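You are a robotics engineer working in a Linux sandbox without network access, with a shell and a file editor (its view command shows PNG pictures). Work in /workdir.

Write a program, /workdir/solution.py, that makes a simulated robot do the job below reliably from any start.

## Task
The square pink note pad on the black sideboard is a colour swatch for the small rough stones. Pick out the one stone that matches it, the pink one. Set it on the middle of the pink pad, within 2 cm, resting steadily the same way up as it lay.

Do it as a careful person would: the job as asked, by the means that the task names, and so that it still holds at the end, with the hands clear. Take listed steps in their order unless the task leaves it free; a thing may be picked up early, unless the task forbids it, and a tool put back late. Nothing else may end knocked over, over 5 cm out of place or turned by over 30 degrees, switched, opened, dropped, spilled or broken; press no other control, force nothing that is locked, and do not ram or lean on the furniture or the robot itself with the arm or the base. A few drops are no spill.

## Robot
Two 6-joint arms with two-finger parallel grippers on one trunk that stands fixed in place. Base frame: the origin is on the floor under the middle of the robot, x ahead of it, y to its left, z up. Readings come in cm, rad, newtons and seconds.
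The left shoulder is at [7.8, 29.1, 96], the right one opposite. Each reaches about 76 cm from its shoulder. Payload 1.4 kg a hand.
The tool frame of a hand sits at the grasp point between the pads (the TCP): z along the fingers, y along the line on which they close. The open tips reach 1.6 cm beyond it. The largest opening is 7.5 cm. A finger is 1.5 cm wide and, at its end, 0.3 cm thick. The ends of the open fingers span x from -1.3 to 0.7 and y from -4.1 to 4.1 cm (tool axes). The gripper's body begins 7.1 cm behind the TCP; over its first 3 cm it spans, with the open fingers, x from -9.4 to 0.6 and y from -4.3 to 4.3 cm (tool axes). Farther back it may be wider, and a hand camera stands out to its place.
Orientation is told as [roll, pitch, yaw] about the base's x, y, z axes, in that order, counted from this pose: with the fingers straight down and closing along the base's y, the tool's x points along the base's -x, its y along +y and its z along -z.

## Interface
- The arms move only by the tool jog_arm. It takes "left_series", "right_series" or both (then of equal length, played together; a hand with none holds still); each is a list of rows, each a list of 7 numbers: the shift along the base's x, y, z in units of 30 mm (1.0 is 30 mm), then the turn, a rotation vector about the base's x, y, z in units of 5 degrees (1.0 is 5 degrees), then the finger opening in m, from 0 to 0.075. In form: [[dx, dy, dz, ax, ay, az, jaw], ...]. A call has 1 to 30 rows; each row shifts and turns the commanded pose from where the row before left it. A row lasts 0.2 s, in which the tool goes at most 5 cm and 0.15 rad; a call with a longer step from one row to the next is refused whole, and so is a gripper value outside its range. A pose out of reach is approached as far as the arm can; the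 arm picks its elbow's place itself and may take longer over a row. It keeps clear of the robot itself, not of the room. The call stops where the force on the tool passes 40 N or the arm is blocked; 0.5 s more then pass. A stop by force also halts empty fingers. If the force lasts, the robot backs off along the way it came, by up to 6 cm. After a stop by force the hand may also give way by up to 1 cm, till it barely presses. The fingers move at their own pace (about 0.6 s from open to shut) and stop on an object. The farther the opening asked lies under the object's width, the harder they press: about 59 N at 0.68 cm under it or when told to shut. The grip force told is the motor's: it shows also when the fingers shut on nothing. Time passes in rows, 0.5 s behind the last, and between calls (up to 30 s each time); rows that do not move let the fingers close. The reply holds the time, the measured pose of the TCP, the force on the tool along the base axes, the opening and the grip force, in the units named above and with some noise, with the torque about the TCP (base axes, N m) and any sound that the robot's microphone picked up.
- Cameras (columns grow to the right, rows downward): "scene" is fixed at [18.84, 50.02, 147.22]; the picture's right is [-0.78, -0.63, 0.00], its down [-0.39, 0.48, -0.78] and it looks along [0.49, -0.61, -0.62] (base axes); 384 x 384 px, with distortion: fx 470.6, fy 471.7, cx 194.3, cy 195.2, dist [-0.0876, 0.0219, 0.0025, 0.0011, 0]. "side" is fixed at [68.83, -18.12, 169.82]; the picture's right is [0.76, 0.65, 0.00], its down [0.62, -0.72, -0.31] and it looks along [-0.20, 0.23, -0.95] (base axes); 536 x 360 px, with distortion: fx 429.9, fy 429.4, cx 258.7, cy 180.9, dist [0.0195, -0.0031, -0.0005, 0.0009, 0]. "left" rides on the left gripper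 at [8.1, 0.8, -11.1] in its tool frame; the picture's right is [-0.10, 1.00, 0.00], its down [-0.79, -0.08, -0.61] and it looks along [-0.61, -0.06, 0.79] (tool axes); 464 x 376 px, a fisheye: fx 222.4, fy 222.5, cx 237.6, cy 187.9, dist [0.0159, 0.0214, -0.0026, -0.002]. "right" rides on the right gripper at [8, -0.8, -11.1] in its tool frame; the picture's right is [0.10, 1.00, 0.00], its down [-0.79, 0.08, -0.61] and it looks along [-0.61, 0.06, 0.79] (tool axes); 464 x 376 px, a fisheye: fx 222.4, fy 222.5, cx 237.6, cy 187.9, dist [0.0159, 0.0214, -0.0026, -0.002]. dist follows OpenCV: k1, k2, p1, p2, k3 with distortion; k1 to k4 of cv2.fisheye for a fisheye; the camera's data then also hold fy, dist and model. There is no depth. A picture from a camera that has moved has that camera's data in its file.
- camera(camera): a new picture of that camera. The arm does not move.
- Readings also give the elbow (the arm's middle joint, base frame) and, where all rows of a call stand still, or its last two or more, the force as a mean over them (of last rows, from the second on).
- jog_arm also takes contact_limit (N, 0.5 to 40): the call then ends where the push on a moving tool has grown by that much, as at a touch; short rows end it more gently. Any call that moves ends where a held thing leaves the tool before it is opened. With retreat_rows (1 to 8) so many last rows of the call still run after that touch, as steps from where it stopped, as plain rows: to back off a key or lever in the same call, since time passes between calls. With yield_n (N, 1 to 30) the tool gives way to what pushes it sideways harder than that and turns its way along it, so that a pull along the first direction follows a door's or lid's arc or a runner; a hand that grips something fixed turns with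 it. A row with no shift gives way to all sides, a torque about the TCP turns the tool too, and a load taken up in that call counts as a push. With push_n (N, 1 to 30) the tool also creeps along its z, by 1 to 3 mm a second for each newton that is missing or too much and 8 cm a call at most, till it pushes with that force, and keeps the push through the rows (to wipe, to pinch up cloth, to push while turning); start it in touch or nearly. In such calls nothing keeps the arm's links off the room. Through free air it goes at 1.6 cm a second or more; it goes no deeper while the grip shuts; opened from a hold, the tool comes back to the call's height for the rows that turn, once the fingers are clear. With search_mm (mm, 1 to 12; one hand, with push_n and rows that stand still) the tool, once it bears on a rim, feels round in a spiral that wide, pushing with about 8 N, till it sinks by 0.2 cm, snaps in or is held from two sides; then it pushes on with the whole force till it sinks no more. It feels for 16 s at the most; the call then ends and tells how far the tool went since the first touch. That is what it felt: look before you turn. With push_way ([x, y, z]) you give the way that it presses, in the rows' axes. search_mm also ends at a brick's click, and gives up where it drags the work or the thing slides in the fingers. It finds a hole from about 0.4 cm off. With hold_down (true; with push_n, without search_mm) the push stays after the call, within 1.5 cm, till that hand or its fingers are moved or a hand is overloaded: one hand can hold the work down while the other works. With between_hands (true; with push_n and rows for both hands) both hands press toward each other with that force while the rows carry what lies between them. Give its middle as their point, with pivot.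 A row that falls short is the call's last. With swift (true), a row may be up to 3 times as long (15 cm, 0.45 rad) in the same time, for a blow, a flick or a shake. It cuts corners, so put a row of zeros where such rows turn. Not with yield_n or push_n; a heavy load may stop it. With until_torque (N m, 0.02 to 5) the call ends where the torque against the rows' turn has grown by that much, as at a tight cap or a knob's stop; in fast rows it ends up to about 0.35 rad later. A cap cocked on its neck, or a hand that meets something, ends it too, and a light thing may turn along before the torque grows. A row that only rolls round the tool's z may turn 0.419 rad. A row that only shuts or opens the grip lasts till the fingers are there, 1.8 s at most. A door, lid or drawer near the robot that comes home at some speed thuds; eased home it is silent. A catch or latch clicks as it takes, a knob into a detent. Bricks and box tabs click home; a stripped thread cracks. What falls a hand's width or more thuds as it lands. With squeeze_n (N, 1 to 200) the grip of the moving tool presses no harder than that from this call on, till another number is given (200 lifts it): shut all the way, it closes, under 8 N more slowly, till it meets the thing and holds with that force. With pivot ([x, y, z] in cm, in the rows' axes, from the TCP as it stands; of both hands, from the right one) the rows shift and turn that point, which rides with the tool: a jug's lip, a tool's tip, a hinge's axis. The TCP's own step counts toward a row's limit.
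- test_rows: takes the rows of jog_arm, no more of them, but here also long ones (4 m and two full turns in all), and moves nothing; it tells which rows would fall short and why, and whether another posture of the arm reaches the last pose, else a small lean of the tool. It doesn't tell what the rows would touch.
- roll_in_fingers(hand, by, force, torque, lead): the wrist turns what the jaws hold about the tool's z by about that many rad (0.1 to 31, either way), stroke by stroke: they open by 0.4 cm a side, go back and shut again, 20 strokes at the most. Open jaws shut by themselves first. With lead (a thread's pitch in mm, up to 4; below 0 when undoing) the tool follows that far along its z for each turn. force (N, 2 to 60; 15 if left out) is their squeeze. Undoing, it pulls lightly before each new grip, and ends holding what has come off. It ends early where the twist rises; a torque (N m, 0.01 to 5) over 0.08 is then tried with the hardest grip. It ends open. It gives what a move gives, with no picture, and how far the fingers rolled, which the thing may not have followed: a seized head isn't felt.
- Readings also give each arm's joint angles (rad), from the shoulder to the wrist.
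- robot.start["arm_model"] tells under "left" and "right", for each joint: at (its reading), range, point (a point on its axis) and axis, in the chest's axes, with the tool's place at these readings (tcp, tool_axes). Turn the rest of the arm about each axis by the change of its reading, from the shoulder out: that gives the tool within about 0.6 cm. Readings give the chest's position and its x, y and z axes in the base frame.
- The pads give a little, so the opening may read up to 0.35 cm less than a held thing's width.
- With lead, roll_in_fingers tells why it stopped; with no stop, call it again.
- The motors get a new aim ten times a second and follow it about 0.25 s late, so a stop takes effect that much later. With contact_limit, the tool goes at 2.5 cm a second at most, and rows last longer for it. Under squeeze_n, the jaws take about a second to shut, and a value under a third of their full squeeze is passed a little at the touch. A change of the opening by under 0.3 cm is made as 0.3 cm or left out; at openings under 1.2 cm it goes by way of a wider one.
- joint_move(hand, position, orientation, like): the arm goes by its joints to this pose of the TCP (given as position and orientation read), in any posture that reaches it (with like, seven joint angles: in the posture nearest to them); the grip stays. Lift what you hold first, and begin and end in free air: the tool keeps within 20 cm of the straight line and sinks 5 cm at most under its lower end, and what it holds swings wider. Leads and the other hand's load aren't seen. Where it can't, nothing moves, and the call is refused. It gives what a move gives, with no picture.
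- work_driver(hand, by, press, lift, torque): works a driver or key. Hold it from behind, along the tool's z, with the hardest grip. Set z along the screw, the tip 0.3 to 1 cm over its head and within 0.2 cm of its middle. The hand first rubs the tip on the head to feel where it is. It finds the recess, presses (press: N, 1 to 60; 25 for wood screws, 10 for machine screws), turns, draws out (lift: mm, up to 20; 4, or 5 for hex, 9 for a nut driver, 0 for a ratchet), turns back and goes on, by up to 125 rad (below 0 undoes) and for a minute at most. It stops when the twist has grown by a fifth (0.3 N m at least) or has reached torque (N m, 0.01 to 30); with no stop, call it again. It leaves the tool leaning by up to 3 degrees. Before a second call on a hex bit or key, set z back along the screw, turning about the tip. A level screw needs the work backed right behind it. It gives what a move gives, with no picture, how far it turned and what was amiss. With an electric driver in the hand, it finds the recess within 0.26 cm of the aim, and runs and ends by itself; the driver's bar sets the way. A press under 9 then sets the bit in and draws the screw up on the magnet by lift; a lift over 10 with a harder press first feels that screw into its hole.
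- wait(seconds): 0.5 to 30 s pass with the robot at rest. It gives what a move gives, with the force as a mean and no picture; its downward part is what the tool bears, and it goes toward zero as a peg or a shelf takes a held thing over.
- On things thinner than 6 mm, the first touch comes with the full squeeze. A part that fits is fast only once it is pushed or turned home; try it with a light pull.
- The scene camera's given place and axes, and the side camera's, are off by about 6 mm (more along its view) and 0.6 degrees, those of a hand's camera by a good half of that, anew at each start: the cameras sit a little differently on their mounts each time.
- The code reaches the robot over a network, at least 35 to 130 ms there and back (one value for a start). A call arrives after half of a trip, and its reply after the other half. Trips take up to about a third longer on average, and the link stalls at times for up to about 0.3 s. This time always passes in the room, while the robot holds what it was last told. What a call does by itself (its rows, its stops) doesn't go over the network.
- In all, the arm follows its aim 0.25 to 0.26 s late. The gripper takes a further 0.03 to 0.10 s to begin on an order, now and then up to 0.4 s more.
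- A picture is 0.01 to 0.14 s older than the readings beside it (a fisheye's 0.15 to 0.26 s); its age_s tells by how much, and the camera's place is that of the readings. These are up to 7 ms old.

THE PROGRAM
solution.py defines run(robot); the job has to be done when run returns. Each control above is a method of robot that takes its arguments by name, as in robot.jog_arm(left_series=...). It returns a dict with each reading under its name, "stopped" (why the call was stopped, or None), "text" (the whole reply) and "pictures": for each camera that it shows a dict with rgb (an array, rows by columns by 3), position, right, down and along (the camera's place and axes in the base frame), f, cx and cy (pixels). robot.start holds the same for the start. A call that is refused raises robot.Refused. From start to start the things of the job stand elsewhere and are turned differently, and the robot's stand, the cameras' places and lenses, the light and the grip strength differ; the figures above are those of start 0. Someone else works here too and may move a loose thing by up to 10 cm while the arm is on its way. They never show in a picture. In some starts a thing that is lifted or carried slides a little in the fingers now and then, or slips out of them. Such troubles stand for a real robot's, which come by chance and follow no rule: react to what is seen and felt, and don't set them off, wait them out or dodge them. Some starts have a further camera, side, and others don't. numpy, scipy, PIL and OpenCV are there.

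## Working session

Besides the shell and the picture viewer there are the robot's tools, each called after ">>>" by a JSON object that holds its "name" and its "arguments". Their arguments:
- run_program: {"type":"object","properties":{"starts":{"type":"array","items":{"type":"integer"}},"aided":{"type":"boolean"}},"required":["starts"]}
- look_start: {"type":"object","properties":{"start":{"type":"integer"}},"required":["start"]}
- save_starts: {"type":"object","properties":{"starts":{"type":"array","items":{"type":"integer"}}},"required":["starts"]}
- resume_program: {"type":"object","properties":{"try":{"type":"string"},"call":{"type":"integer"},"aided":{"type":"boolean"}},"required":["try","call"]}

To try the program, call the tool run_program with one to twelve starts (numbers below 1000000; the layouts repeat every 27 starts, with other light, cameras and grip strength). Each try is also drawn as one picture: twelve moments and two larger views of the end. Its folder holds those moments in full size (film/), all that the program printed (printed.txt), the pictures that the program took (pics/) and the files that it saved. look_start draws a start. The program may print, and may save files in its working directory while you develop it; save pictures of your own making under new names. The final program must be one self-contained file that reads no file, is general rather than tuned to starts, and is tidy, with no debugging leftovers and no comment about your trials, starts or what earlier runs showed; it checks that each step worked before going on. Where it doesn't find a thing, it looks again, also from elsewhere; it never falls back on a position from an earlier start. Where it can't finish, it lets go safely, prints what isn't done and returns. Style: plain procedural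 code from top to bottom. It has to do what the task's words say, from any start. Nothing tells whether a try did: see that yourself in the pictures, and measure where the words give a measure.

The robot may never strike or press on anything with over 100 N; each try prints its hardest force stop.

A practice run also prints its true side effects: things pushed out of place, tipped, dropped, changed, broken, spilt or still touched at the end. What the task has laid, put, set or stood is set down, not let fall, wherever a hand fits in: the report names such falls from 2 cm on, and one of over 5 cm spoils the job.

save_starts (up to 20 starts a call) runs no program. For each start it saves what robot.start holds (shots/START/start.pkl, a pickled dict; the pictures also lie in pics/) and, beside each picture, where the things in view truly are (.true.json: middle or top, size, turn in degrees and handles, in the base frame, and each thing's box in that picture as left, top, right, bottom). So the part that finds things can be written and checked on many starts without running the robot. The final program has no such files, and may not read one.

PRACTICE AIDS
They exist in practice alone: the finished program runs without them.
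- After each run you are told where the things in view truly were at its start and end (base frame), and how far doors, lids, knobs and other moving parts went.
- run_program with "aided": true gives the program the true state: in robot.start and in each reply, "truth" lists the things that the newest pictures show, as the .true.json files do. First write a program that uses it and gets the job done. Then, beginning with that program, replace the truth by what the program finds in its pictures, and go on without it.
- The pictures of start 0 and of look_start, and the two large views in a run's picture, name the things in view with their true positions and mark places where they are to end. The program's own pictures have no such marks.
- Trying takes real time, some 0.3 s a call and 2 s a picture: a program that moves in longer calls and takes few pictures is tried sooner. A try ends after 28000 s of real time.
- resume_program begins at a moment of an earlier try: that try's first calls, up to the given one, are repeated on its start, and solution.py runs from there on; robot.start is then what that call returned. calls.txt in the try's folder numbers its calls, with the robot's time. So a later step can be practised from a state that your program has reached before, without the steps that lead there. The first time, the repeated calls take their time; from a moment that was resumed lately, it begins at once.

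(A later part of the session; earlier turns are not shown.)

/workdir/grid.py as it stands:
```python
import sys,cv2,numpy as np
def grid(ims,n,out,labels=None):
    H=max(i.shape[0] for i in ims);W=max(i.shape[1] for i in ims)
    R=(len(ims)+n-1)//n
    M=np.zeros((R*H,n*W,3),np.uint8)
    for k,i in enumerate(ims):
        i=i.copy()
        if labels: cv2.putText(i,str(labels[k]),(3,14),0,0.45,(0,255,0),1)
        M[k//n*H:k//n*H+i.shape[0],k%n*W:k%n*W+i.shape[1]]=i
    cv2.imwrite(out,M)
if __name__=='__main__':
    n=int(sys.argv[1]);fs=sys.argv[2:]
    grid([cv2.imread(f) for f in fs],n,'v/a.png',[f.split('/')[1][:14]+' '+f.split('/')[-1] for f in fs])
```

```bash
cd /workdir && ls && cat build.sh && cat src/a_head.py src/b_geom.py src/c_see.py
```

```text
__pycache__
an.py
ba.py
bh.py
build.sh
cam.py
colstat.py
core.py
crops.py
e2.py
e3.py
e4.py
e5.py
ed.py
est_test.py
ev.py
exp2_base.py
exp_base.py
faces.pkl
final.py
grid.py
ik.py
jj.py
kin.py
lagfit.py
lost.py
mont.py
ov.py
pics
pk.py
play.py
play2.py
play3.py
play4.py
play5.py
pv.py
pz.py
reach27.py
ref.py
refc.py
runs
shots
show.py
sl.py
slide.py
solution.py
src
src_v2
src_v3
start0
t_det.py
t_face.py
t_ncc.py
t_op.py
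t_ring.py
t_st.py
t_v.py
tools_truth.py
v
v3_dev.py
why.py
x1.py
x_force.py
x_roll.py
x_top.py
zoom.py
cat src/[a-y]_*.py > final.py
if [ "$1" = final ]; then cp final.py solution.py; else cat final.py $1 src/z_dev.py > solution.py; fi
python -m py_compile solution.py
"""Takes the pink stone out of its dish and sets it on the middle of the pink note pad.

Lengths are in cm, headings and tilts in degrees. A pose is a pair (position, axes) with the
tool's axes as columns. A tilt counts from the fingers pointing straight down.
"""
from types import SimpleNamespace

import cv2
import numpy as np
from scipy import ndimage
from scipy.interpolate import griddata
from scipy.optimize import least_squares
from scipy.spatial.transform import Rotation

HANDS = ("left", "right")
UP = np.array([0.0, 0.0, 1.0])
FINGERS_DOWN = np.diag([-1.0, 1.0, -1.0])

# How far the readings may be from the truth (one standard deviation).
JOINT_DOUBT = np.radians([1.0, 3.0, 4.0, 4.0, 3.0, 3.0])
REST_DOUBT = 0.5  # of the fingertips' place, with the arm drawn in
PLAY_DOUBT = np.radians(0.15)  # of the first joint, anew at each stop
MOUNT_DOUBT = np.r_[np.radians([0.35] * 3), 0.35, 0.35, 0.6]
TOP_HEIGHT, TOP_DOUBT = 84.0, 8.0  # of a sideboard, before it has been measured

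PINK = np.array([0.5, 0.24])  # log(R * B / G^2) and log(R / B)
PALEST_PINK = 0.18
# The least pinkness and the least share of its own brightness within a patch, and its worst mismatch.
PAD_LIMITS = PALEST_PINK, 0.5, 0.8
STONE_LIMITS = 0.26, 0.15, 0.35

SHOULDER = np.eye(6)[1]  # picks out the joint that lowers the arm
SHOULDER_LEAD = np.radians(0.85)  # how far friction makes it trail its command
SKID = 0.45  # how far the fingertips slide outwards while they feel for a surface
ELBOW_SLACK = 0.5  # how much of the arm's full stretch is left unused

WORK_TILT = 50  # any flatter, and the hand's camera hangs lower than the fingertips
MOST_TIP = 13  # the stone may be set down tipped by this much and still settles as it lay
WIDE_OPEN = 6.0
FINGER_ROOM = 0.6  # on each side of the stone; wider fingers would land on its neighbours
SQUEEZE = 12  # N
RIM_LIFT = 4.5  # takes the stone and the fingertips over the rim of a shallow dish
MOST_SHORT = 2.0  # a hand that ends farther short of the pad's middle hands over to the other
PAD_ROOM = 7.5  # from the pad's middle, a stone lies this far to be clear of it
NEAR_ENOUGH = 1.4  # to the pad's middle: 2 cm are asked, less the error of measuring
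OVER_YAW, OVER_TILT = 119, -38  # set down from the side like this, the stone gets a quarter turn over
SAME_FACE = 0.62  # the likeness of the markings from which on the same face counts as up
ROUNDS = 14

# ---------------------------------------------------------------- geometry

def unit(vectors):
    return vectors / np.linalg.norm(vectors, axis=-1, keepdims=True)


def turn(vector):
    return cv2.Rodrigues(np.asarray(vector, float))[0]


def level(heading):
    return turn(UP * np.radians(heading))[:, 0]


def tool_axes(heading, tilt, roll=0):
    return Rotation.from_euler("ZYZ", [heading, -tilt, -roll], degrees=True).as_matrix() @ FINGERS_DOWN


def arm_shape(start, hand):
    model = start["arm_model"][hand]
    chest, chest_axes = np.array(start["chest position"]), np.array(start["chest axes"])
    points = chest + np.array(model["point"]) @ chest_axes
    roll_way = np.array(model["axis"][6]) @ chest_axes
    base, shoulder, _, elbow, wrist, bow, roll = points
    cross = roll + roll_way * (roll_way @ (bow - roll))
    tcp = chest + np.array(model["tcp"]) @ chest_axes
    return SimpleNamespace(
        base=np.r_[base[:2], shoulder[2]], shoulder=np.linalg.norm((shoulder - base)[:2]),
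        upper=np.linalg.norm(elbow - shoulder), fore=np.linalg.norm(wrist - elbow),
        wrist=np.linalg.norm(cross - wrist), cross=np.array(model["tool_axes"]) @ chest_axes @ (cross - tcp))


def rest_pose(arm):
    return arm.base + [20, 0, 6], tool_axes(0, 0)


def posture(arm, pose):
    """The six joint axes at this pose of the tool, and how much farther the arm could stretch."""
    position, axes = pose
    cross = position + axes @ arm.cross
    out = unit((cross - arm.base) * [1, 1, 0])
    side = np.cross(UP, out)
    link = unit(axes[:, 2] - side * (side @ axes[:, 2]))
    wrist = cross - arm.wrist * link
    shoulder = arm.base + arm.shoulder * out
    span = np.linalg.norm(wrist - shoulder)
    line = (wrist - shoulder) / span
    along = min((span ** 2 + arm.upper ** 2 - arm.fore ** 2) / (2 * span), arm.upper)
    elbow = shoulder + along * line + np.sqrt(arm.upper ** 2 - along ** 2) * np.cross(line, side)
    return SimpleNamespace(points=[arm.base, shoulder, elbow, wrist, cross, cross],
                           ways=[UP, side, side, side, np.cross(side, link), axes[:, 2]],
                           elbow=elbow, slack=arm.upper + arm.fore - span)


def bend(joints, angles, pose):
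    """Where a frame that rides on the hand gets to when the joints turn by these angles."""
    position, axes = pose
    for point, way, angle in zip(joints.points[::-1], joints.ways[::-1], angles[::-1]):
        rotation = turn(way * angle)
        position, axes = point + rotation @ (position - point), rotation @ axes
    return position, axes


def swung_up(arm, pose, by):
    """Where the tool gets to when the shoulder alone lifts it by so much."""
    joints = posture(arm, pose)
    return bend(joints, -by / np.linalg.norm((pose[0] - joints.points[1])[:2]) * SHOULDER, pose)


def pixel_rays(picture, pixels):
    """Unit rays through these pixels, in the camera's axes."""
    focus = np.array([picture["f"], picture.get("fy", picture["f"])])
    flat = (np.asarray(pixels, float) - [picture["cx"], picture["cy"]]) / focus
    dist = np.array(picture.get("dist", np.zeros(5)), float)
    if picture.get("model") != "fisheye":
        flat = cv2.undistortPoints(flat[:, None], np.eye(3), dist)[:, 0]
        return unit(np.c_[flat, np.ones(len(flat))])
    angle = radius = np.linalg.norm(flat, axis=1) + 1e-9
    for _ in range(8):
        angle = radius / np.polyval(np.r_[dist[3::-1], 1], angle ** 2)
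    return np.c_[flat * (np.sin(angle) / radius)[:, None], np.cos(angle)]


def all_rays(picture):
    shape = picture["rgb"].shape[:2]
    return pixel_rays(picture, np.indices(shape)[::-1].reshape(2, -1).T).reshape(*shape, 3)


def meet_level(camera, rays, height):
    """Where a camera's rays meet the level plane at this height."""
    position, axes = camera
    rays = rays @ axes.T
    return position + rays * (position[2] - height) / np.maximum(-rays[..., 2:], 1e-3)


# ---------------------------------------------------------------- pictures

def colours(picture):
    """How pink, how warm and how bright each pixel is, the first two against the picture's cast."""
    rgb = cv2.GaussianBlur(picture["rgb"].astype(np.float32), (0, 0), 0.8)
    red, green, blue = np.moveaxis(np.log(rgb + 8), 2, 0)
    plain = (rgb.max(axis=2) < 245) & (rgb.min(axis=2) >= min(25, np.median(rgb.min(axis=2))))
    pink, warm = red + blue - 2 * green, red - blue
    return pink - np.median(pink[plain]), warm - np.median(warm[plain]), rgb[..., 0]


def outline(mask):
    """The pixels round the largest piece of a mask."""
    pieces = cv2.findContours(mask.astype(np.uint8), cv2.RETR_EXTERNAL, cv2.CHAIN_APPROX_NONE)[0]
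    return max(pieces, key=cv2.contourArea)[:, 0]


def pink_patches(picture, least_pink, least_bright, worst_match, ignored=False):
    """Outlines of the pink patches, less their mirror image in the gloss, the best match first."""
    pink, warm, bright = colours(picture)
    pink = np.where(ignored, 0, pink)
    bleached = np.interp(bright, [235, 250], [1.0, 0.4])
    mask = (pink > least_pink * bleached) & (warm < 0.8 * pink + 0.2) & (bright > 20)
    labels, _ = ndimage.label(ndimage.binary_opening(mask, np.ones((3, 3))))
    patches = []
    for label in np.flatnonzero(np.bincount(labels.ravel()) >= 20)[1:]:
        patch = labels == label
        around = ndimage.binary_dilation(patch, iterations=4) & ~ndimage.binary_dilation(patch, iterations=2)
        patch &= bright > least_bright * np.percentile(bright[patch], 80)
        off_tint = np.linalg.norm([np.median(pink[patch]), np.median(warm[patch])] - PINK)
        dimness = max(0.0, 0.6 - np.median(bright[patch]) / np.median(bright))
        mismatch = off_tint + max(0.0, np.percentile(pink[around], 75)) + dimness / 2
        pixels = outline(patch)
        if mismatch < worst_match and pixels.min() > 0 and (pixels < np.array(patch.shape[::-1]) - 1).all():
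            patches.append((mismatch, pixels))
    return [pixels for _, pixels in sorted(patches, key=lambda patch: patch[0])]


def pad_insets(rays, camera, pad):
    """How far inside the pad's square each pixel's ray passes, by height over the pad's top."""
    insets = {}
    for height in (-2, -1, 0, 1):
        offsets = (meet_level(camera, rays, pad[2] + height) - pad[:3]) @ turn(UP * pad[3])
        insets[height] = pad[4] / 2 - np.abs(offsets[..., :2]).max(axis=2)
    return insets


def stone_patches(picture, camera, pad, radius):
    """Outlines of what may be the stone, given the pad's place.

    Beside the pad it shows by its colour. On the pad, pink on pink, it shows by the sharp dark rim
    round its foot.
    """
    pink, _, bright = colours(picture)
    pinkish = (pink > PALEST_PINK) & (bright > 20)
    rays = all_rays(picture)
    inset = pad_insets(rays, camera, pad)
    top = inset[0] > 0.5
    if pinkish[top].sum() <= top.sum() / 2:
        return pink_patches(picture, *STONE_LIMITS)
    found = pink_patches(picture, *STONE_LIMITS, np.max([inset[0], inset[-1], inset[-2]], axis=0) > -0.6)

    scale = picture["f"] / np.linalg.norm(pad[:3] - camera[0])
    slopes = np.array(np.gradient(np.log(bright + 8))) * scale * top
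    steepness = np.linalg.norm(slopes, axis=0) + 1e-6
    slopes *= np.clip(steepness / 0.3 - 1, 0, 1) / steepness
    reach = int(1.6 * radius * scale) + 1
    ways = np.mgrid[-reach:reach + 1, -reach:reach + 1] / scale
    spans = np.linalg.norm(ways, axis=0) + 1e-6
    ring = np.exp(-((spans - radius) / 0.35) ** 2)
    score = sum(cv2.filter2D(slope, -1, way / spans * ring / ring.sum()) for slope, way in zip(slopes, ways))
    score *= pinkish & (inset[1] > 0)
    if score.max() > 0.16:
        foot = np.unravel_index(score.argmax(), score.shape)[::-1]
        ray, up = rays[foot[::-1]], UP @ camera[1]
        middle = foot + 0.35 * radius * scale * (up - ray * (up @ ray))[:2]
        angles = np.linspace(0, 2 * np.pi, 24)
        found.insert(0, middle + radius * scale * np.c_[np.cos(angles), np.sin(angles)])
    return found


def face_on(rays, camera):
    """An outline as seen along its middle: that view's axes (sideways, up, ahead) and its points."""
    ahead = unit(rays.mean(axis=0))
    sideways = unit(np.cross(ahead, UP @ camera[1]))
    frame = np.array([sideways, np.cross(sideways, ahead), ahead])
    points = rays @ frame.T
    return frame, (points[:, :2] / points[:, 2:]).astype(np.float32)


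def stone_shape(rays, camera, height):
    """Takes an outline for that of a stone whose middle is at this height, if its size allows."""
    frame, points = face_on(rays, camera)
    hull = cv2.moments(cv2.convexHull(points))
    if cv2.contourArea(points) <= 0.7 * hull["m00"]:
        return None
    ray = unit(np.array([hull["m10"], hull["m01"], hull["m00"]]) @ frame)
    place = meet_level(camera, ray, height)
    distance = np.linalg.norm(place - camera[0])
    short, long = sorted(distance * np.array(cv2.minAreaRect(points)[1]))
    if not (short > 1.2 and 1.8 < long < 5.5):
        return None
    return SimpleNamespace(guess=place, ray=ray, doubt=0.15, width=distance * np.ptp(points[:, 0]),
                           radius=distance * np.sqrt(hull["m00"] / np.pi))


def pad_shape(rays, camera, height):
    """Takes an outline for that of a square pad whose top is at this height, if its size allows.

    The pad is told by planes through the camera that graze its far and side edges, since
    its flanks and their mirror image blur the near ones.
    """
    frame, points = face_on(rays, camera)
    top = meet_level(camera, rays, height)[:, :2].astype(np.float32)
    middle, sides, yaw = cv2.minAreaRect(top)
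    width = np.ptp(points[:, 0]) * np.linalg.norm(np.r_[middle, height] - camera[0])
    whole = cv2.contourArea(points) > 0.78 * cv2.contourArea(cv2.convexHull(points))
    if not (whole and 5.5 < width < 14 and min(sides) > 4.5):
        return None
    angles = np.linspace(0, np.pi, 9)
    ways = np.c_[np.cos(angles), np.sin(angles)]
    planes = unit(np.c_[ways, -(points @ ways.T).max(axis=0)] @ frame)
    return SimpleNamespace(guess=np.r_[middle, height, np.radians(yaw), min(sides)], planes=planes, doubt=0.12)


def pad_corners(pad):
    angles = pad[3] + np.pi / 4 + np.pi / 2 * np.arange(4)
    return pad[:3] + pad[4] / np.sqrt(2) * np.c_[np.cos(angles), np.sin(angles), np.zeros(4)]



def markings(picture, camera, stone):
    """A map of the fine light and dark marks on a stone's top, from a picture taken above it."""
    spots = (meet_level(camera, all_rays(picture), stone[2] + 0.6) - stone)[..., :2]
    near = np.abs(spots).max(axis=2) < 3.5
    shades = np.log(picture["rgb"][near, 0] + 8.0)
    chart = griddata(spots[near], shades, tuple(np.mgrid[-3:3:91j, -3:3:91j]), fill_value=shades.mean())
    return (ndimage.gaussian_filter(chart, 0.6) - ndimage.gaussian_filter(chart, 2.7)).astype(np.float32)


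def likeness(first, second):
    """How well the middle of one such map matches the other, turned and shifted to suit. The most is 1."""
    middle = first[30:-30, 30:-30]
    disc = cv2.getStructuringElement(cv2.MORPH_ELLIPSE, middle.shape)
    turned = (ndimage.rotate(second, angle, reshape=False)[13:-13, 13:-13] for angle in range(0, 360, 5))
    return max(np.nanmax(cv2.matchTemplate(chart, middle, cv2.TM_CCOEFF_NORMED, mask=disc)) for chart in turned)
```

```bash
cd /workdir && cat src/d_est.py src/e_move.py
```

```text
# ---------------------------------------------------------------- where things are

def new_rig(robot):
    """All that is known: the readings, the commands, and the unknowns with the sights that fix them."""
    start = robot.start
    rig = SimpleNamespace(
        robot=robot, reading=start, arms={hand: arm_shape(start, hand) for hand in HANDS},
        fixed_cameras=[camera for camera in ("scene", "side") if camera in start["pictures"]],
        jaw={hand: min(start[hand + "_gripper_width"], 7.5) for hand in HANDS},
        prior={}, value={}, sights=[], misfit=0.0, latest={}, tilt=WORK_TILT, grip=None, upset=False)
    rig.command = {hand: read_pose(rig, hand) for hand in HANDS}
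    for camera in rig.fixed_cameras:
        add_unknown(rig, camera, np.zeros(6), MOUNT_DOUBT)
    for hand in HANDS:
        add_unknown(rig, hand, np.zeros(6), 0.55 * MOUNT_DOUBT)
        add_unknown(rig, hand + " joints", np.zeros(6), JOINT_DOUBT)
    return rig


def add_unknown(rig, key, guess, doubt):
    rig.prior[key] = np.array([guess, doubt], float)
    rig.value[key] = np.array(guess, float)


def where(rig, name):
    return rig.value[rig.latest[name]][:3]


def new_place(rig, name, guess, height_doubt=1.0, spread=20.0):
    """Begins anew on a thing's place. Its height and size are kept once they have been measured."""
    doubt = np.array([spread, spread, TOP_DOUBT, 0.5, 1.5][:len(guess)])
    if sum(sight.key[0] == name for sight in rig.sights) > 2:
        doubt[2] = height_doubt
        if name == "pad":
            guess[4], doubt[2], doubt[4] = rig.value[rig.latest[name]][4], 0.1, 0.1
    rig.latest[name] = (name, len(rig.prior))
    add_unknown(rig, rig.latest[name], guess, doubt)


def off_middle(rig, place):
    return np.linalg.norm((place - where(rig, "pad"))[:2])


def read_pose(rig, hand):
    axes = Rotation.from_euler("xyz", rig.reading[hand + "_orientation"]).as_matrix() @ FINGERS_DOWN
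    return np.array(rig.reading[hand + "_position"], float), axes


def true_pose(rig, hand):
    pose = read_pose(rig, hand)
    return bend(posture(rig.arms[hand], pose), rig.value[hand + " joints"], pose)


def as_read(rig, hand, pose):
    """What the readings show when the tool truly has this pose."""
    return bend(posture(rig.arms[hand], pose), -rig.value[hand + " joints"], pose)


def true_camera(view, value):
    (position, axes), mount = view.pose, value[view.camera]
    pose = position + axes @ mount[3:], axes @ turn(mount[:3])
    if not view.joints:
        return pose
    play = np.r_[value[view.key], np.zeros(5)][:6]
    return bend(view.joints, value[view.camera + " joints"] + play, pose)


def sight_errors(sight, value):
    """How far a sight is from what these values would show, in standard deviations."""
    position, axes = true_camera(sight.view, value)
    thing = value[sight.key]
    distance = np.linalg.norm(thing[:3] - position)
    if sight.key[0] == "stone":
        return (unit(thing - position) @ axes - sight.ray) / np.hypot(sight.doubt / distance, 0.002)
    gaps = unit(pad_corners(thing) - position) @ axes @ sight.planes.T
    return gaps.max(axis=0) / np.hypot(sight.doubt / distance, 0.004)


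def adjust(rig, sights):
    """The joint offsets, camera mounts and places that fit these sights best, and the misfit left."""
    means, doubts = np.hstack(list(rig.prior.values()))
    cuts = np.cumsum([prior.shape[1] for prior in rig.prior.values()])[:-1]
    rest = {hand: (posture(arm, rest_pose(arm)), rest_pose(arm)) for hand, arm in rig.arms.items()}

    def values(steps):
        return dict(zip(rig.prior, np.split(means + doubts * steps, cuts)))

    def errors(steps):
        value = values(steps)
        at_rest = [bend(joints, value[hand + " joints"], pose)[0] - pose[0] for hand, (joints, pose) in rest.items()]
        return np.concatenate([steps, np.ravel(at_rest) / REST_DOUBT] + [sight_errors(sight, value) for sight in sights])

    fit = least_squares(errors, (np.hstack([rig.value[key] for key in rig.prior]) - means) / doubts,
                        ftol=1e-3, max_nfev=20)
    return values(fit.x), 2 * fit.cost


def note_sight(rig, name, sight, sought):
    """Adds a sight, and tells whether it did.

    If it does not fit the earlier ones, a thing that was sought has moved and gets a new place,
    while a glimpse in passing is dropped.
    """
    if name in rig.latest:
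        sight.key = rig.latest[name]
        value, misfit = adjust(rig, rig.sights + [sight])
        if misfit < rig.misfit + (50 if sought else 15):
            rig.sights.append(sight)
            rig.value, rig.misfit = value, misfit
            return True
    if sought:
        new_place(rig, name, sight.guess)
        sight.key = rig.latest[name]
        rig.sights.append(sight)
        rig.value, rig.misfit = adjust(rig, rig.sights)
    return sought


def take_view(rig, camera, picture=None):
    picture = picture or rig.robot.camera(camera=camera)["pictures"][camera]
    pose = np.array(picture["position"]), np.array([picture["right"], picture["down"], picture["along"]]).T
    view = SimpleNamespace(camera=camera, picture=picture, pose=pose, joints=None, key=("view", len(rig.prior)))
    if camera in HANDS:
        view.tool, view.jaw = read_pose(rig, camera), rig.jaw[camera]
        view.joints = posture(rig.arms[camera], view.tool)
        rolled = abs(view.tool[1][2, 1]) > 0.4  # the wrist then sags in another way
        play = JOINT_DOUBT / 2 if rolled else [PLAY_DOUBT]
        add_unknown(rig, view.key, np.zeros(len(play)), play)
    return view


def behind_fingers(view, rays):
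    """Whether the hand that bears the camera may hide some of these rays."""
    if not view.joints:
        return False
    (position, axes), (tool, tool_frame) = view.pose, view.tool
    origin, rays = (position - tool) @ tool_frame, rays @ axes.T @ tool_frame
    crossing = origin + rays * (origin[0] - 0.7) / np.maximum(-rays[:, :1], 1e-3)
    aside, along = np.abs(crossing[:, 1]), crossing[:, 2]
    return ((along < 2.2) & (aside < 6) & ((aside > view.jaw / 2 - 0.5) | (along < -2))).any()


def outlines(rig, view, name):
    """What may be the stone or the pad in a view, the likeliest first."""
    if name == "pad":
        return pink_patches(view.picture, *PAD_LIMITS)
    radii = [sight.radius for sight in rig.sights if sight.key[0] == "stone"]
    if not radii:
        return pink_patches(view.picture, *STONE_LIMITS)
    return stone_patches(view.picture, true_camera(view, rig.value), rig.value[rig.latest["pad"]], np.median(radii))


def spot(rig, view, name, within=14.0, sought=True):
    """Looks for the stone or the pad in a view, so far from its last place at most, and notes the sight."""
    camera = true_camera(view, rig.value)
    last = where(rig, name) if name in rig.latest else None
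    shape_of = stone_shape if name == "stone" else pad_shape
    for pixels in outlines(rig, view, name):
        rays = pixel_rays(view.picture, pixels)
        sight = shape_of(rays, camera, TOP_HEIGHT if last is None else last[2])
        if sight is None or behind_fingers(view, rays):
            continue
        if min(np.linalg.norm(sight.guess[:3] - arm.base) for arm in rig.arms.values()) > 85:
            continue
        if last is None or np.linalg.norm(sight.guess[:3] - last) < within:
            sight.view = view
            if name == "stone" and "pad" in rig.latest and off_middle(rig, sight.guess) < 4:
                sight.doubt *= 2
            return note_sight(rig, name, sight, sought)
    return False

# ---------------------------------------------------------------- moves

def jog(rig, hand, poses, still=2, **options):
    """Commands the hand through these poses. Tells whether it got through them."""
    rows, jaw = [], [rig.jaw[hand] / 100]
    for position, axes in poses:
        last_position, last_axes = rig.command[hand]
        rotation = Rotation.from_matrix(axes @ last_axes.T).as_rotvec(degrees=True)
        rows.append(((position - last_position) / 3).tolist() + (rotation / 5).tolist() + jaw)
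        rig.command[hand] = position, axes
    rig.reading = rig.robot.jog_arm(**{hand + "_series": rows + [[0.0] * 6 + jaw] * still}, **options)
    if rig.reading["stopped"] or "out of reach" in rig.reading["text"]:
        rig.command[hand] = read_pose(rig, hand)
        return False
    return True


def move(rig, hand, pose, step=2.0):
    """Goes straight to a true pose. The shoulder's command leads by as much as the joint trails it."""
    start, start_axes = read_pose(rig, hand)
    end, end_axes = as_read(rig, hand, pose)
    rotation = Rotation.from_matrix(end_axes @ start_axes.T).as_rotvec()
    count = int(np.clip(max(np.linalg.norm(end - start) / step, np.linalg.norm(rotation) / 0.06) + 1, 2, 28))
    poses, elbow = [], posture(rig.arms[hand], (start, start_axes)).elbow
    for share in (1 - np.cos(np.linspace(0, np.pi, count + 1)[1:])) / 2:
        between = start + share * (end - start), turn(share * rotation) @ start_axes
        joints = posture(rig.arms[hand], between)
        poses.append(bend(joints, SHOULDER_LEAD * np.sign(elbow[2] - joints.elbow[2]) * SHOULDER, between))
        elbow = joints.elbow
    return jog(rig, hand, poses)


def settle(rig, hand, pose, step=1.5, close=0.3):
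    """Goes to a true pose and takes up what the soft joints leave. Tells whether it got near."""
    position, axes = pose
    aim = position.copy()
    for _ in range(4):
        move(rig, hand, (aim, axes), step)
        miss = position - true_pose(rig, hand)[0]
        if rig.reading["stopped"] or not close < np.linalg.norm(miss) < 3:
            break
        aim += 0.8 * miss
    return not rig.reading["stopped"] and np.linalg.norm(miss) < close + 0.5


def rise(rig, hand, by):
    return settle(rig, hand, swung_up(rig.arms[hand], true_pose(rig, hand), by), close=0.5)


def touch_down(rig, hand, pose):
    """Lowers the tool till it rests on something, as is due at this pose. Tells how much higher it did.

    The forces read are too rough to feel a touch, but the tool then stops following its command.
    The shoulder alone does the lowering, so that no other joint's friction can feign that.
    """
    arm = rig.arms[hand]
    settle(rig, hand, swung_up(arm, pose, 2.0), 0.7)
    free_lag, height = 1.4, read_pose(rig, hand)[0][2]
    while not rig.reading["stopped"] and rig.command[hand][0][2] > as_read(rig, hand, pose)[0][2] - 5.5:
        jog(rig, hand, [swung_up(arm, rig.command[hand], -0.45)], still=3)
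        last_height, height = height, read_pose(rig, hand)[0][2]
        lag = height - rig.command[hand][0][2]
        if last_height - height > 0.25:
            free_lag = max(lag, 1.0)
        elif lag > free_lag + 0.9:
            jog(rig, hand, [read_pose(rig, hand)])
            return true_pose(rig, hand)[0][2] - pose[0][2]
    return np.inf


def set_jaw(rig, hand, opening):
    rig.jaw[hand] = opening
    jog(rig, hand, [], still=7, squeeze_n=SQUEEZE)


def heading_to(rig, hand, place):
    x, y, _ = place - rig.arms[hand].base
    return np.degrees(np.arctan2(y, x))


def least_tilt(rig, hand, place, tilt=0, roll=0):
    """The tilt, from the given one on, at which the hand reaches a place. Above 75 it does not."""
    arm, heading = rig.arms[hand], heading_to(rig, hand, place)
    while tilt <= 75 and posture(arm, as_read(rig, hand, (place, tool_axes(heading, tilt, roll)))).slack < ELBOW_SLACK:
        tilt += 1
    return tilt


def within_reach(rig, hand, place, tilt, towards):
    """Draws a place, at its height, towards another one till the hand reaches it at this tilt."""
    for drawn in np.linspace(place, np.r_[towards[:2], place[2]], 300):
        if least_tilt(rig, hand, drawn, tilt) == tilt:
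            break
    return drawn


def pose_by(rig, hand, place, back, above, tilt, swing=0, roll=0):
    """A pose that faces a place from so far back and above, swung inwards about the arm's base."""
    base = rig.arms[hand].base
    heading, roll = heading_to(rig, hand, place) - swing * np.sign(base[1]), roll * np.sign(base[1])
    position = base + (np.linalg.norm((place - base)[:2]) - back) * level(heading)
    position[2] = place[2] + above
    return position, tool_axes(heading, least_tilt(rig, hand, position, tilt, roll), roll)


def park(rig, hand):
    """Draws a hand back before its own shoulder, clear of the furniture and of the other arm."""
    base = rig.arms[hand].base
    position, axes = true_pose(rig, hand)
    if np.linalg.norm(position - rest_pose(rig.arms[hand])[0]) < 3:
        return
    if position[2] < base[2] + 2:
        move(rig, hand, (np.r_[position[:2] - 4 * level(heading_to(rig, hand, position))[:2], base[2] + 3], axes))
    move(rig, hand, rest_pose(rig.arms[hand]))
```

```bash
cd /workdir && cat src/f_job.py src/z_dev.py; cat x_force.py src/x_force.py 2>/dev/null
```

```text
# ---------------------------------------------------------------- the job

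def search(rig, hand, name):
    """Looks for a thing anywhere: round about with the hand's camera, then with the fixed ones."""
    base = rig.arms[hand].base
    for heading in np.array([35, 15, 55, -5]) * -np.sign(base[1]):
        move(rig, hand, (base + 36 * level(heading) + 9 * UP, tool_axes(heading, 45)))
        if spot(rig, take_view(rig, hand), name, np.inf):
            return
    park(rig, hand)
    if not any(spot(rig, take_view(rig, camera), name, np.inf) for camera in rig.fixed_cameras):
        raise RuntimeError(f"the {name} is not to be seen")


def measure(rig, hand, name, stations):
    """Looks at a thing from these stations in turn, and anew if it is gone or has moved meanwhile.

    A station is given as for pose_by. The last view is returned.
    """
    misses = 0
    for _ in range(6):
        key = rig.latest[name]
        for back, above, tilt, swing, roll in stations:
            rig.jaw[hand] = WIDE_OPEN / 2 if roll else WIDE_OPEN
            move(rig, hand, pose_by(rig, hand, where(rig, name), back + misses, above + misses, tilt, swing, roll))
            view = take_view(rig, hand)
            if name == "pad":
                seen = spot(rig, view, "pad")
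                spot(rig, view, "stone", sought=False)
            else:
                if roll or above > 12 or off_middle(rig, where(rig, "stone")) > 9:
                    spot(rig, view, "pad", sought=False)
                seen = spot(rig, view, "stone")
            if not seen:
                print("UNSEEN", name, back, above, end="; ")
                misses += 1
                search(rig, hand, name)
            if not seen or rig.latest[name] != key:
                break
        else:
            return view
    raise RuntimeError(f"the {name} cannot be made out well enough")


def survey(rig, hand):
    """Measures the stone and the pad from high up. A stone at the pad's edge would spoil its outline."""
    measure(rig, hand, "stone", [(15, 17, 30, 0, 0)])
    if not 2.5 < off_middle(rig, where(rig, "stone")) < 9:
        measure(rig, hand, "pad", [(9, 14, 36, 0, 0)])


def top_face(rig, hand):
    """Rolls the wrist to bring its camera right over the stone, and maps the face that lies up."""
    view = measure(rig, hand, "stone", [(-2, 7, 40, 8, 105)])
    return markings(view.picture, true_camera(view, rig.value), where(rig, "stone"))


def holds(rig, hand):
    return rig.jaw[hand] == 0 and 1.2 < rig.reading[hand + "_gripper_width"] < 4.6 \
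        and "left the tool" not in (rig.reading["stopped"] or "")


def pick(rig, hand):
    """Takes the stone low by its sides. Tells whether the fingers have it."""
    measure(rig, hand, "stone", [(8, 12, 30, 16, 0), (0, 8, rig.tilt, 9, 0), (0, 7.5, rig.tilt, 0, 0)])
    stone = where(rig, "stone")
    tilt = least_tilt(rig, hand, stone + 0.7 * UP, rig.tilt)
    if tilt > 75:
        raise RuntimeError("the stone lies out of reach")
    rig.jaw[hand] = WIDE_OPEN if off_middle(rig, stone) < 6 else rig.sights[-1].width + 2 * FINGER_ROOM
    early = touch_down(rig, hand, pose_by(rig, hand, stone, SKID + 0.1, 0.7, tilt))
    print("pick", hand[0], tilt, "%.1f" % early, end="; ")
    if early > 1.1:
        return False
    set_jaw(rig, hand, 0)
    position, axes = true_pose(rig, hand)
    rig.grip = SimpleNamespace(pose=(position, axes), tilt=tilt, offset=(stone - position) @ axes * [1, 0, 1])
    return holds(rig, hand)


def turned_landing(rig, hand):
    """The tool's pose that sets the stone on the pad a quarter turn over, if this hand reaches it."""
    pad, arm = where(rig, "pad"), rig.arms[hand]
    heading = heading_to(rig, hand, pad)
    axes = tool_axes(heading - OVER_YAW * np.sign(arm.base[1]), OVER_TILT)
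    place = pad + 2.4 * UP - axes @ rig.grip.offset
    short = max(0, ELBOW_SLACK - posture(arm, as_read(rig, hand, (place, axes))).slack)
    return (place - short * level(heading), axes) if short < MOST_SHORT else None


def landing(rig, hand):
    """The tool's pose that sets the stone on the pad's middle.

    If this hand cannot get near enough, the stone goes beside the pad, for the other hand to take on.
    """
    pad, grip = where(rig, "pad"), rig.grip
    heading = heading_to(rig, hand, pad)
    aim = pad + 1.7 * UP - tool_axes(heading, grip.tilt) @ grip.offset * [1, 1, 0] - SKID * level(heading)
    place = within_reach(rig, hand, aim, grip.tilt + MOST_TIP, rig.arms[hand].base)
    if np.linalg.norm(place - aim) > MOST_SHORT:
        beside = aim - UP + PAD_ROOM * unit((grip.pose[0] - aim) * [1, 1, 0])
        place = within_reach(rig, hand, beside, grip.tilt + 3, grip.pose[0])
    return pose_by(rig, hand, place, 0, 0, grip.tilt)


def deliver(rig, hand):
    """Carries the stone low to the pad, wherever that lies by then, and lowers it. Tells whether it rests."""
    if not rise(rig, hand, RIM_LIFT) or not holds(rig, hand):
        return False
    origin = rig.grip.pose[0]
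    height = origin[2] + RIM_LIFT
    for _ in range(4):
        key = rig.latest["pad"]
        above = within_reach(rig, hand, np.r_[where(rig, "pad")[:2], height], WORK_TILT + 3, origin)
        if not settle(rig, hand, pose_by(rig, hand, above, 0, 0, WORK_TILT), 1.3, 0.8) or not holds(rig, hand):
            return False
        if not spot(rig, take_view(rig, hand), "pad"):
            print("PAD UNSEEN")
            height += 2
        elif rig.latest["pad"] == key:
            turned = turned_landing(rig, hand) if rig.upset else None
            early = touch_down(rig, hand, turned or landing(rig, hand))
            print("turn" if turned else "set", "%.1f" % early, end="; ")
            return early < 1.6 and holds(rig, hand)
    return False


def put_back(rig, hand):
    """Lowers the stone again where it was taken from."""
    print("PUT BACK", rig.reading["stopped"])
    above = swung_up(rig.arms[hand], rig.grip.pose, RIM_LIFT)
    rise(rig, hand, max(above[0][2] - true_pose(rig, hand)[0][2], 0))
    move(rig, hand, above, 1.0)
    if holds(rig, hand):
        touch_down(rig, hand, rig.grip.pose)


def let_go(rig, hand):
    if rig.jaw[hand] == 0:
        set_jaw(rig, hand, max(rig.reading[hand + "_gripper_width"], 2.5) + 2.5 * FINGER_ROOM)
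    rise(rig, hand, 6)


def transfer(rig, hand):
    """One try at bringing the stone to the pad. It ends with the hand open and lifted."""
    picked = pick(rig, hand)
    stone = where(rig, "stone")
    if picked and not deliver(rig, hand) and holds(rig, hand):
        put_back(rig, hand)
    if not holds(rig, hand):
        print("LOST" if picked else "NO GRIP", end="; ")
    rig.upset = rig.upset or not holds(rig, hand)
    rig.tilt = WORK_TILT if picked or rig.tilt < 40 else rig.tilt - 8  # steeper fingers need less room
    if picked:
        position, axes = true_pose(rig, hand)
        stone = np.r_[(position + axes @ rig.grip.offset)[:2], stone[2]]
    if off_middle(rig, stone) < 4:
        stone = np.r_[stone[:2], where(rig, "pad")[2] + 0.9]
        new_place(rig, "pad", rig.value[rig.latest["pad"]].copy(), spread=0.5)  # a touch may have shifted it
    new_place(rig, "stone", stone, 0.3 if holds(rig, hand) else 0.6)
    let_go(rig, hand)


def done(rig):
    return not rig.upset and off_middle(rig, where(rig, "stone")) < NEAR_ENOUGH


def do_job(rig):
    for name in ("pad", "stone"):
        views = (take_view(rig, camera, rig.robot.start["pictures"][camera]) for camera in rig.fixed_cameras)
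        if not any(spot(rig, view, name) for view in views):
            search(rig, "left", name)
    hand = first_face = None
    for _ in range(ROUNDS):
        nearest, other = sorted(HANDS, key=lambda side: np.linalg.norm(where(rig, "stone") - rig.arms[side].base))
        if hand != nearest:
            hand = nearest
            park(rig, other)
            survey(rig, hand)
        face = top_face(rig, hand)
        if first_face is None:
            first_face = face
        elif rig.upset:
            print("like %.2f" % likeness(first_face, face), end="; ")
            rig.upset = likeness(first_face, face) < SAME_FACE
        if done(rig):
            return
        transfer(rig, hand)
        survey(rig, hand)
        print("off %.1f" % off_middle(rig, where(rig, "stone")))
        if done(rig):
            return
    raise RuntimeError(f"the stone lies {off_middle(rig, where(rig, 'stone')):.1f} cm from the pad's middle"
                       + (", and maybe not the way up that it lay" if rig.upset else ""))


def run(robot):
    rig = new_rig(robot)
    try:
        do_job(rig)
    except (RuntimeError, robot.Refused) as trouble:
        print("Not done:", trouble)
    for hand in HANDS:
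        if holds(rig, hand):
            put_back(rig, hand)
            let_go(rig, hand)
        park(rig, hand)

import pickle, time, traceback
np.set_printoptions(precision=2, suppress=True, linewidth=200)
LOG = []
_run = run
class Tap:
    def __init__(s, robot): s._r = robot; s.start = robot.start; s.Refused = robot.Refused; s.T = {}
    def __getattr__(s, n):
        def f(**k):
            r = getattr(s._r, n)(**k)
            import sys
            fr = sys._getframe(1); st = []
            while fr and fr.f_code.co_name != 'run': st.append(fr.f_code.co_name); fr = fr.f_back
            LOG.append(dict(call=n, args=k, reply=r, stack='/'.join(st[::-1]), value=dict(RIG[0].value) if RIG else None, latest=dict(RIG[0].latest) if RIG else None, command=dict(RIG[0].command)))
            return r
        return f
RIG = []
_new = new_rig
def new_rig(robot):
    RIG[:] = [_new(robot)]; return RIG[0]
_note = note_sight
def note_sight(rig, name, sight, sought):
    m, k = rig.misfit, rig.latest.get(name); ok = _note(rig, name, sight, sought)
    LOG.append(dict(call='note', name=name, key=rig.latest[name], dm=rig.misfit - m, value=dict(rig.value), camera=sight.view.camera + ('' if ok else ' DROP')))
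    if k and k != rig.latest[name]: print('MOVED', name, where(rig, name) - rig.value[k][:3], 't', rig.reading['clock'], end='; ')
    return ok
_mark = markings
def markings(picture, camera, stone):
    LOG.append(dict(call='note', name='face', picture=picture, camera=camera, stone=stone.copy()))
    t = [t for t in RIG[0].reading.get("truth", []) if t["name"] == "rhodonite stone"]
    if t and RIG[0].upset: print('T%d' % t[0]['tilt'], end=' ')
    return _mark(picture, camera, stone)
def run(robot):
    try: _run(Tap(robot))
    except Exception: traceback.print_exc(); print(traceback.format_exc()[-600:])
    pickle.dump((robot.start, LOG), open('log.pkl', 'wb'))

# practice only: after the first delivery, turn the stone over twice regardless of its looks, then let the program recover
_like = likeness
FORCED = [2]
_transfer = transfer
def transfer(rig, hand):
    if rig.upset and FORCED[0] > 0 and hand == 'right': FORCED[0] -= 1
    _transfer(rig, hand)
    if FORCED[0] > 0 and off_middle(rig, where(rig, "stone")) < 4: rig.upset = True
def likeness(a, b):
    s = _like(a, b)
    return s - 1 if FORCED[0] > 0 else s
```

```bash
cd /workdir && ls runs | tail -5; ls runs/025*; for d in runs/025*/*/; do echo $d; cat $d/printed.txt; echo; done; cat an.py; cat pv.py; cat refc.py
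```

```text
025_start47
025_start48
025_start50
025_start51
025_start52
runs/025_start11:
calls.txt
film
film.png
log.pkl
pics
printed.txt
solution.py

runs/025_start45:
calls.txt
film
film.png
log.pkl
pics
printed.txt
solution.py

runs/025_start46:
calls.txt
film
film.png
log.pkl
pics
printed.txt
solution.py

runs/025_start47:
calls.txt
film
film.png
log.pkl
pics
printed.txt
solution.py

runs/025_start48:
calls.txt
film
film.png
log.pkl
pics
printed.txt
solution.py

runs/025_start50:
calls.txt
film
film.png
log.pkl
pics
printed.txt
solution.py

runs/025_start51:
calls.txt
film
film.png
log.pkl
pics
printed.txt
solution.py

runs/025_start52:
calls.txt
film
film.png
log.pkl
pics
printed.txt
solution.py
runs/025_start11/film/

runs/025_start11/pics/

runs/025_start45/film/

runs/025_start45/pics/

runs/025_start46/film/

runs/025_start46/pics/

runs/025_start47/film/

runs/025_start47/pics/

runs/025_start48/film/

runs/025_start48/pics/

runs/025_start50/film/

runs/025_start50/pics/

runs/025_start51/film/

runs/025_start51/pics/

runs/025_start52/film/

runs/025_start52/pics/

import sys,pickle
exec(open('final.py').read())
np.set_printoptions(precision=1,suppress=True,linewidth=200,floatmode='fixed')
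def load(d):
    import glob
    return pickle.load(open(glob.glob(f'runs/{d}/log.pkl')[0],'rb'))
def tr(S,L):
    T={t['name']:t for t in S.get('truth',[])};rd=S;n=0
    for e in L:
        if e['call']!='note':
            n+=1
            for t in e['reply'].get('truth',[]): T[t['name']]=t
            if 'left_position' in e['reply']: rd=e['reply']
        yield n,e,T,rd
def tpose(S,rd,h,value):
    rig=SimpleNamespace(reading=rd,arms={h:arm_shape(S,h)},value=value);return true_pose(rig,h)
if __name__=='__main__':
    S,L=load(sys.argv[1]);kinds=sys.argv[2];lo,hi=(map(int,sys.argv[3:5]) if len(sys.argv)>3 else(0,999))
    for n,e,T,rd in tr(S,L):
        if not lo<=n<=hi: continue
        st=T.get('rhodonite stone',dict(centre=[0,0,0],yaw=0,tilt=0));pd=T.get('sticky notes',dict(centre=[0,0,0]))
        if e['call']=='note' and 'n' in kinds and e['name']!='face':
            v=e['value'][e['key']];X=np.array(st['centre'] if e['name']=='stone' else np.add(pd['centre'],[0,0,.5]))
            print(n,'  ',e['camera'],e['key'],'dm %.1f'%e['dm'],'err',v[:3]-X,v[4:],'dq',np.degrees(e['value'][(e['camera'] if e['camera'] in HANDS else 'left')+' joints']))
        if e['call']=='jog_arm' and 'j' in kinds:
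            h='left' if 'left_series' in e['args'] else 'right';p,R=tpose(S,rd,h,e['value'])
            print(n,h[0],e['stack'].replace('do_job/','').replace('/jog','').replace('/move',''),p,'t%.0f'%np.degrees(np.arccos(-R[2,2])),'w',rd[h+'_gripper_width'],'lag',e['command'][h][0]-rd[h+'_position'],'st',st['centre'],st['tilt'],(rd['stopped'] or '')[:60],'SHORT' if 'out of reach' in rd['text'] else '')
        if e['call']=='camera' and 'c' in kinds: print(n,'camera',e['args']['camera'],e['stack'])
# pv.py cols run:call,call ... ; draws patches
from an import *
from grid import grid
ims=[];lab=[];zoom=float(sys.argv[2])
for a in sys.argv[3:]:
    d,cs=a.split(':');S,L=load(d);E=[(n,e) for n,e,T,rd in tr(S,L) if e['call']=='camera']
    if cs=='all': sel=E
    elif cs[0]=='-': sel=[E[int(c)] for c in cs.split(',')]
    else: sel=[x for x in E if str(x[0]) in cs.split(',')]
    for n,e in sel:
        p=list(e['reply']['pictures'].values())[0];im=(255*(p['rgb']/255.)**.8).astype(np.uint8)
        if zoom>0:
          for px in pink_patches(p,.18,.5,.8): im[px[:,1],px[:,0]]=(0,120,255)
          for px in pink_patches(p,.26,.3,.3): im[px[:,1],px[:,0]]=(0,255,0)
        if p.get('model')=='fisheye': im=im[30:210,:400]
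        ims.append(cv2.resize(im[...,::-1],None,fx=abs(zoom),fy=abs(zoom),interpolation=cv2.INTER_AREA if abs(zoom)<1 else cv2.INTER_CUBIC));lab.append(f'{d} {n}')
grid(ims,int(sys.argv[1]),'v/a.png',lab)
# truth-anchored calibration of a run, then the hand's pose at each grip
from an import *
import glob
def calib(S,L,hand='left',hi=999):
    rig=new_rig(SimpleNamespace(start=S));ss=[]
    for n,e,T,rd in tr(S,L):
        if e['call']!='camera' or e['args']['camera']!=hand or n>hi: continue
        rig.reading=rd;p=e['reply']['pictures'][hand];v=take_view(rig,hand,p);v.n=n
        st,pd=T['rhodonite stone'],T['sticky notes'];onpad=np.linalg.norm(np.subtract(st['centre'],pd['centre']))<7
        if onpad and rd[hand+'_gripper_width']>4.7: continue
        for name,t,f,lim in(('stone',st,stone_shape,(.26,.15,.9)),('pad',pd,pad_shape,(.18,.5,.9))):
            X=np.array(t['centre'])-[0,0,.1] if name=='stone' else np.r_[t['centre'][:2],t['centre'][2]+.55,np.radians(t['yaw']),7.55]
            for px in pink_patches(p,*lim):
                rays=pixel_rays(p,px);d=unit(X[:3]-v.pose[0])@v.pose[1]
                if unit(rays.mean(0))@d<np.cos(.18) or behind_fingers(v,rays): continue
                s=f(rays,v.pose,v.pose[0][2]+np.linalg.norm(X[:3]-v.pose[0])*(v.pose[1]@unit(rays.mean(0)))[2])
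                if s: s.view=v;s.key=(name,n);add_unknown(rig,s.key,X,[.05,.05,.05,.01,.05][:len(X)]);ss.append(s);break
    v,m=adjust(rig,ss);return v,m,len(ss)
if __name__=='__main__':
  np.set_printoptions(precision=2)
  for a in sys.argv[1:]:
   for f in sorted(glob.glob('runs/'+a)):
    d=f[5:];S,L=load(d);v,m,k=calib(S,L);print(d,'misfit %.0f/%d'%(m,k),np.degrees(v['left joints']),v['left'][3:]);E=list(tr(S,L));E=[(n,e,dict(T),rd) for n,e,T,rd in tr(S,L) if e['call']!='note']
    for (n,e,T,rd),(n2,e2,T2,rd2) in zip(E,E[1:]):
        if 'touch_down' in e['stack'] and 'touch_down' not in e2['stack'] and 'left_series' in e['args']:
            p,R=tpose(S,rd,'left',v);q,_=tpose(S,rd,'left',e['value']);Z=turn(UP*np.arctan2(p[1]-30,p[0]-6));nm='stone' if 'pick' in e['stack'] else 'pad'
            X=np.array(T['rhodonite stone']['centre'])-[0,0,.1] if nm=='stone' else np.add(T['sticky notes']['centre'],[0,0,.55])
            print('  ',n,nm,'tilt %.0f'%np.degrees(np.arccos(-R[2,2])),'tcp-thing ref',(p-X)@Z,'est',(q-e['value'][e['latest'][nm]][:3])@Z,'w',rd2['left_gripper_width'],'stone moved',np.subtract(T2['rhodonite stone']['centre'],T['rhodonite stone']['centre'])@Z,'tilt',T['rhodonite stone']['tilt'],T2['rhodonite stone']['tilt'])cat: runs/025_start11/film//printed.txt: No such file or directory
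cat: runs/025_start11/pics//printed.txt: No such file or directory
cat: runs/025_start45/film//printed.txt: No such file or directory
cat: runs/025_start45/pics//printed.txt: No such file or directory
cat: runs/025_start46/film//printed.txt: No such file or directory
cat: runs/025_start46/pics//printed.txt: No such file or directory
cat: runs/025_start47/film//printed.txt: No such file or directory
cat: runs/025_start47/pics//printed.txt: No such file or directory
cat: runs/025_start48/film//printed.txt: No such file or directory
cat: runs/025_start48/pics//printed.txt: No such file or directory
cat: runs/025_start50/film//printed.txt: No such file or directory
cat: runs/025_start50/pics//printed.txt: No such file or directory
cat: runs/025_start51/film//printed.txt: No such file or directory
cat: runs/025_start51/pics//printed.txt: No such file or directory
cat: runs/025_start52/film//printed.txt: No such file or directory
cat: runs/025_start52/pics//printed.txt: No such file or directory
```

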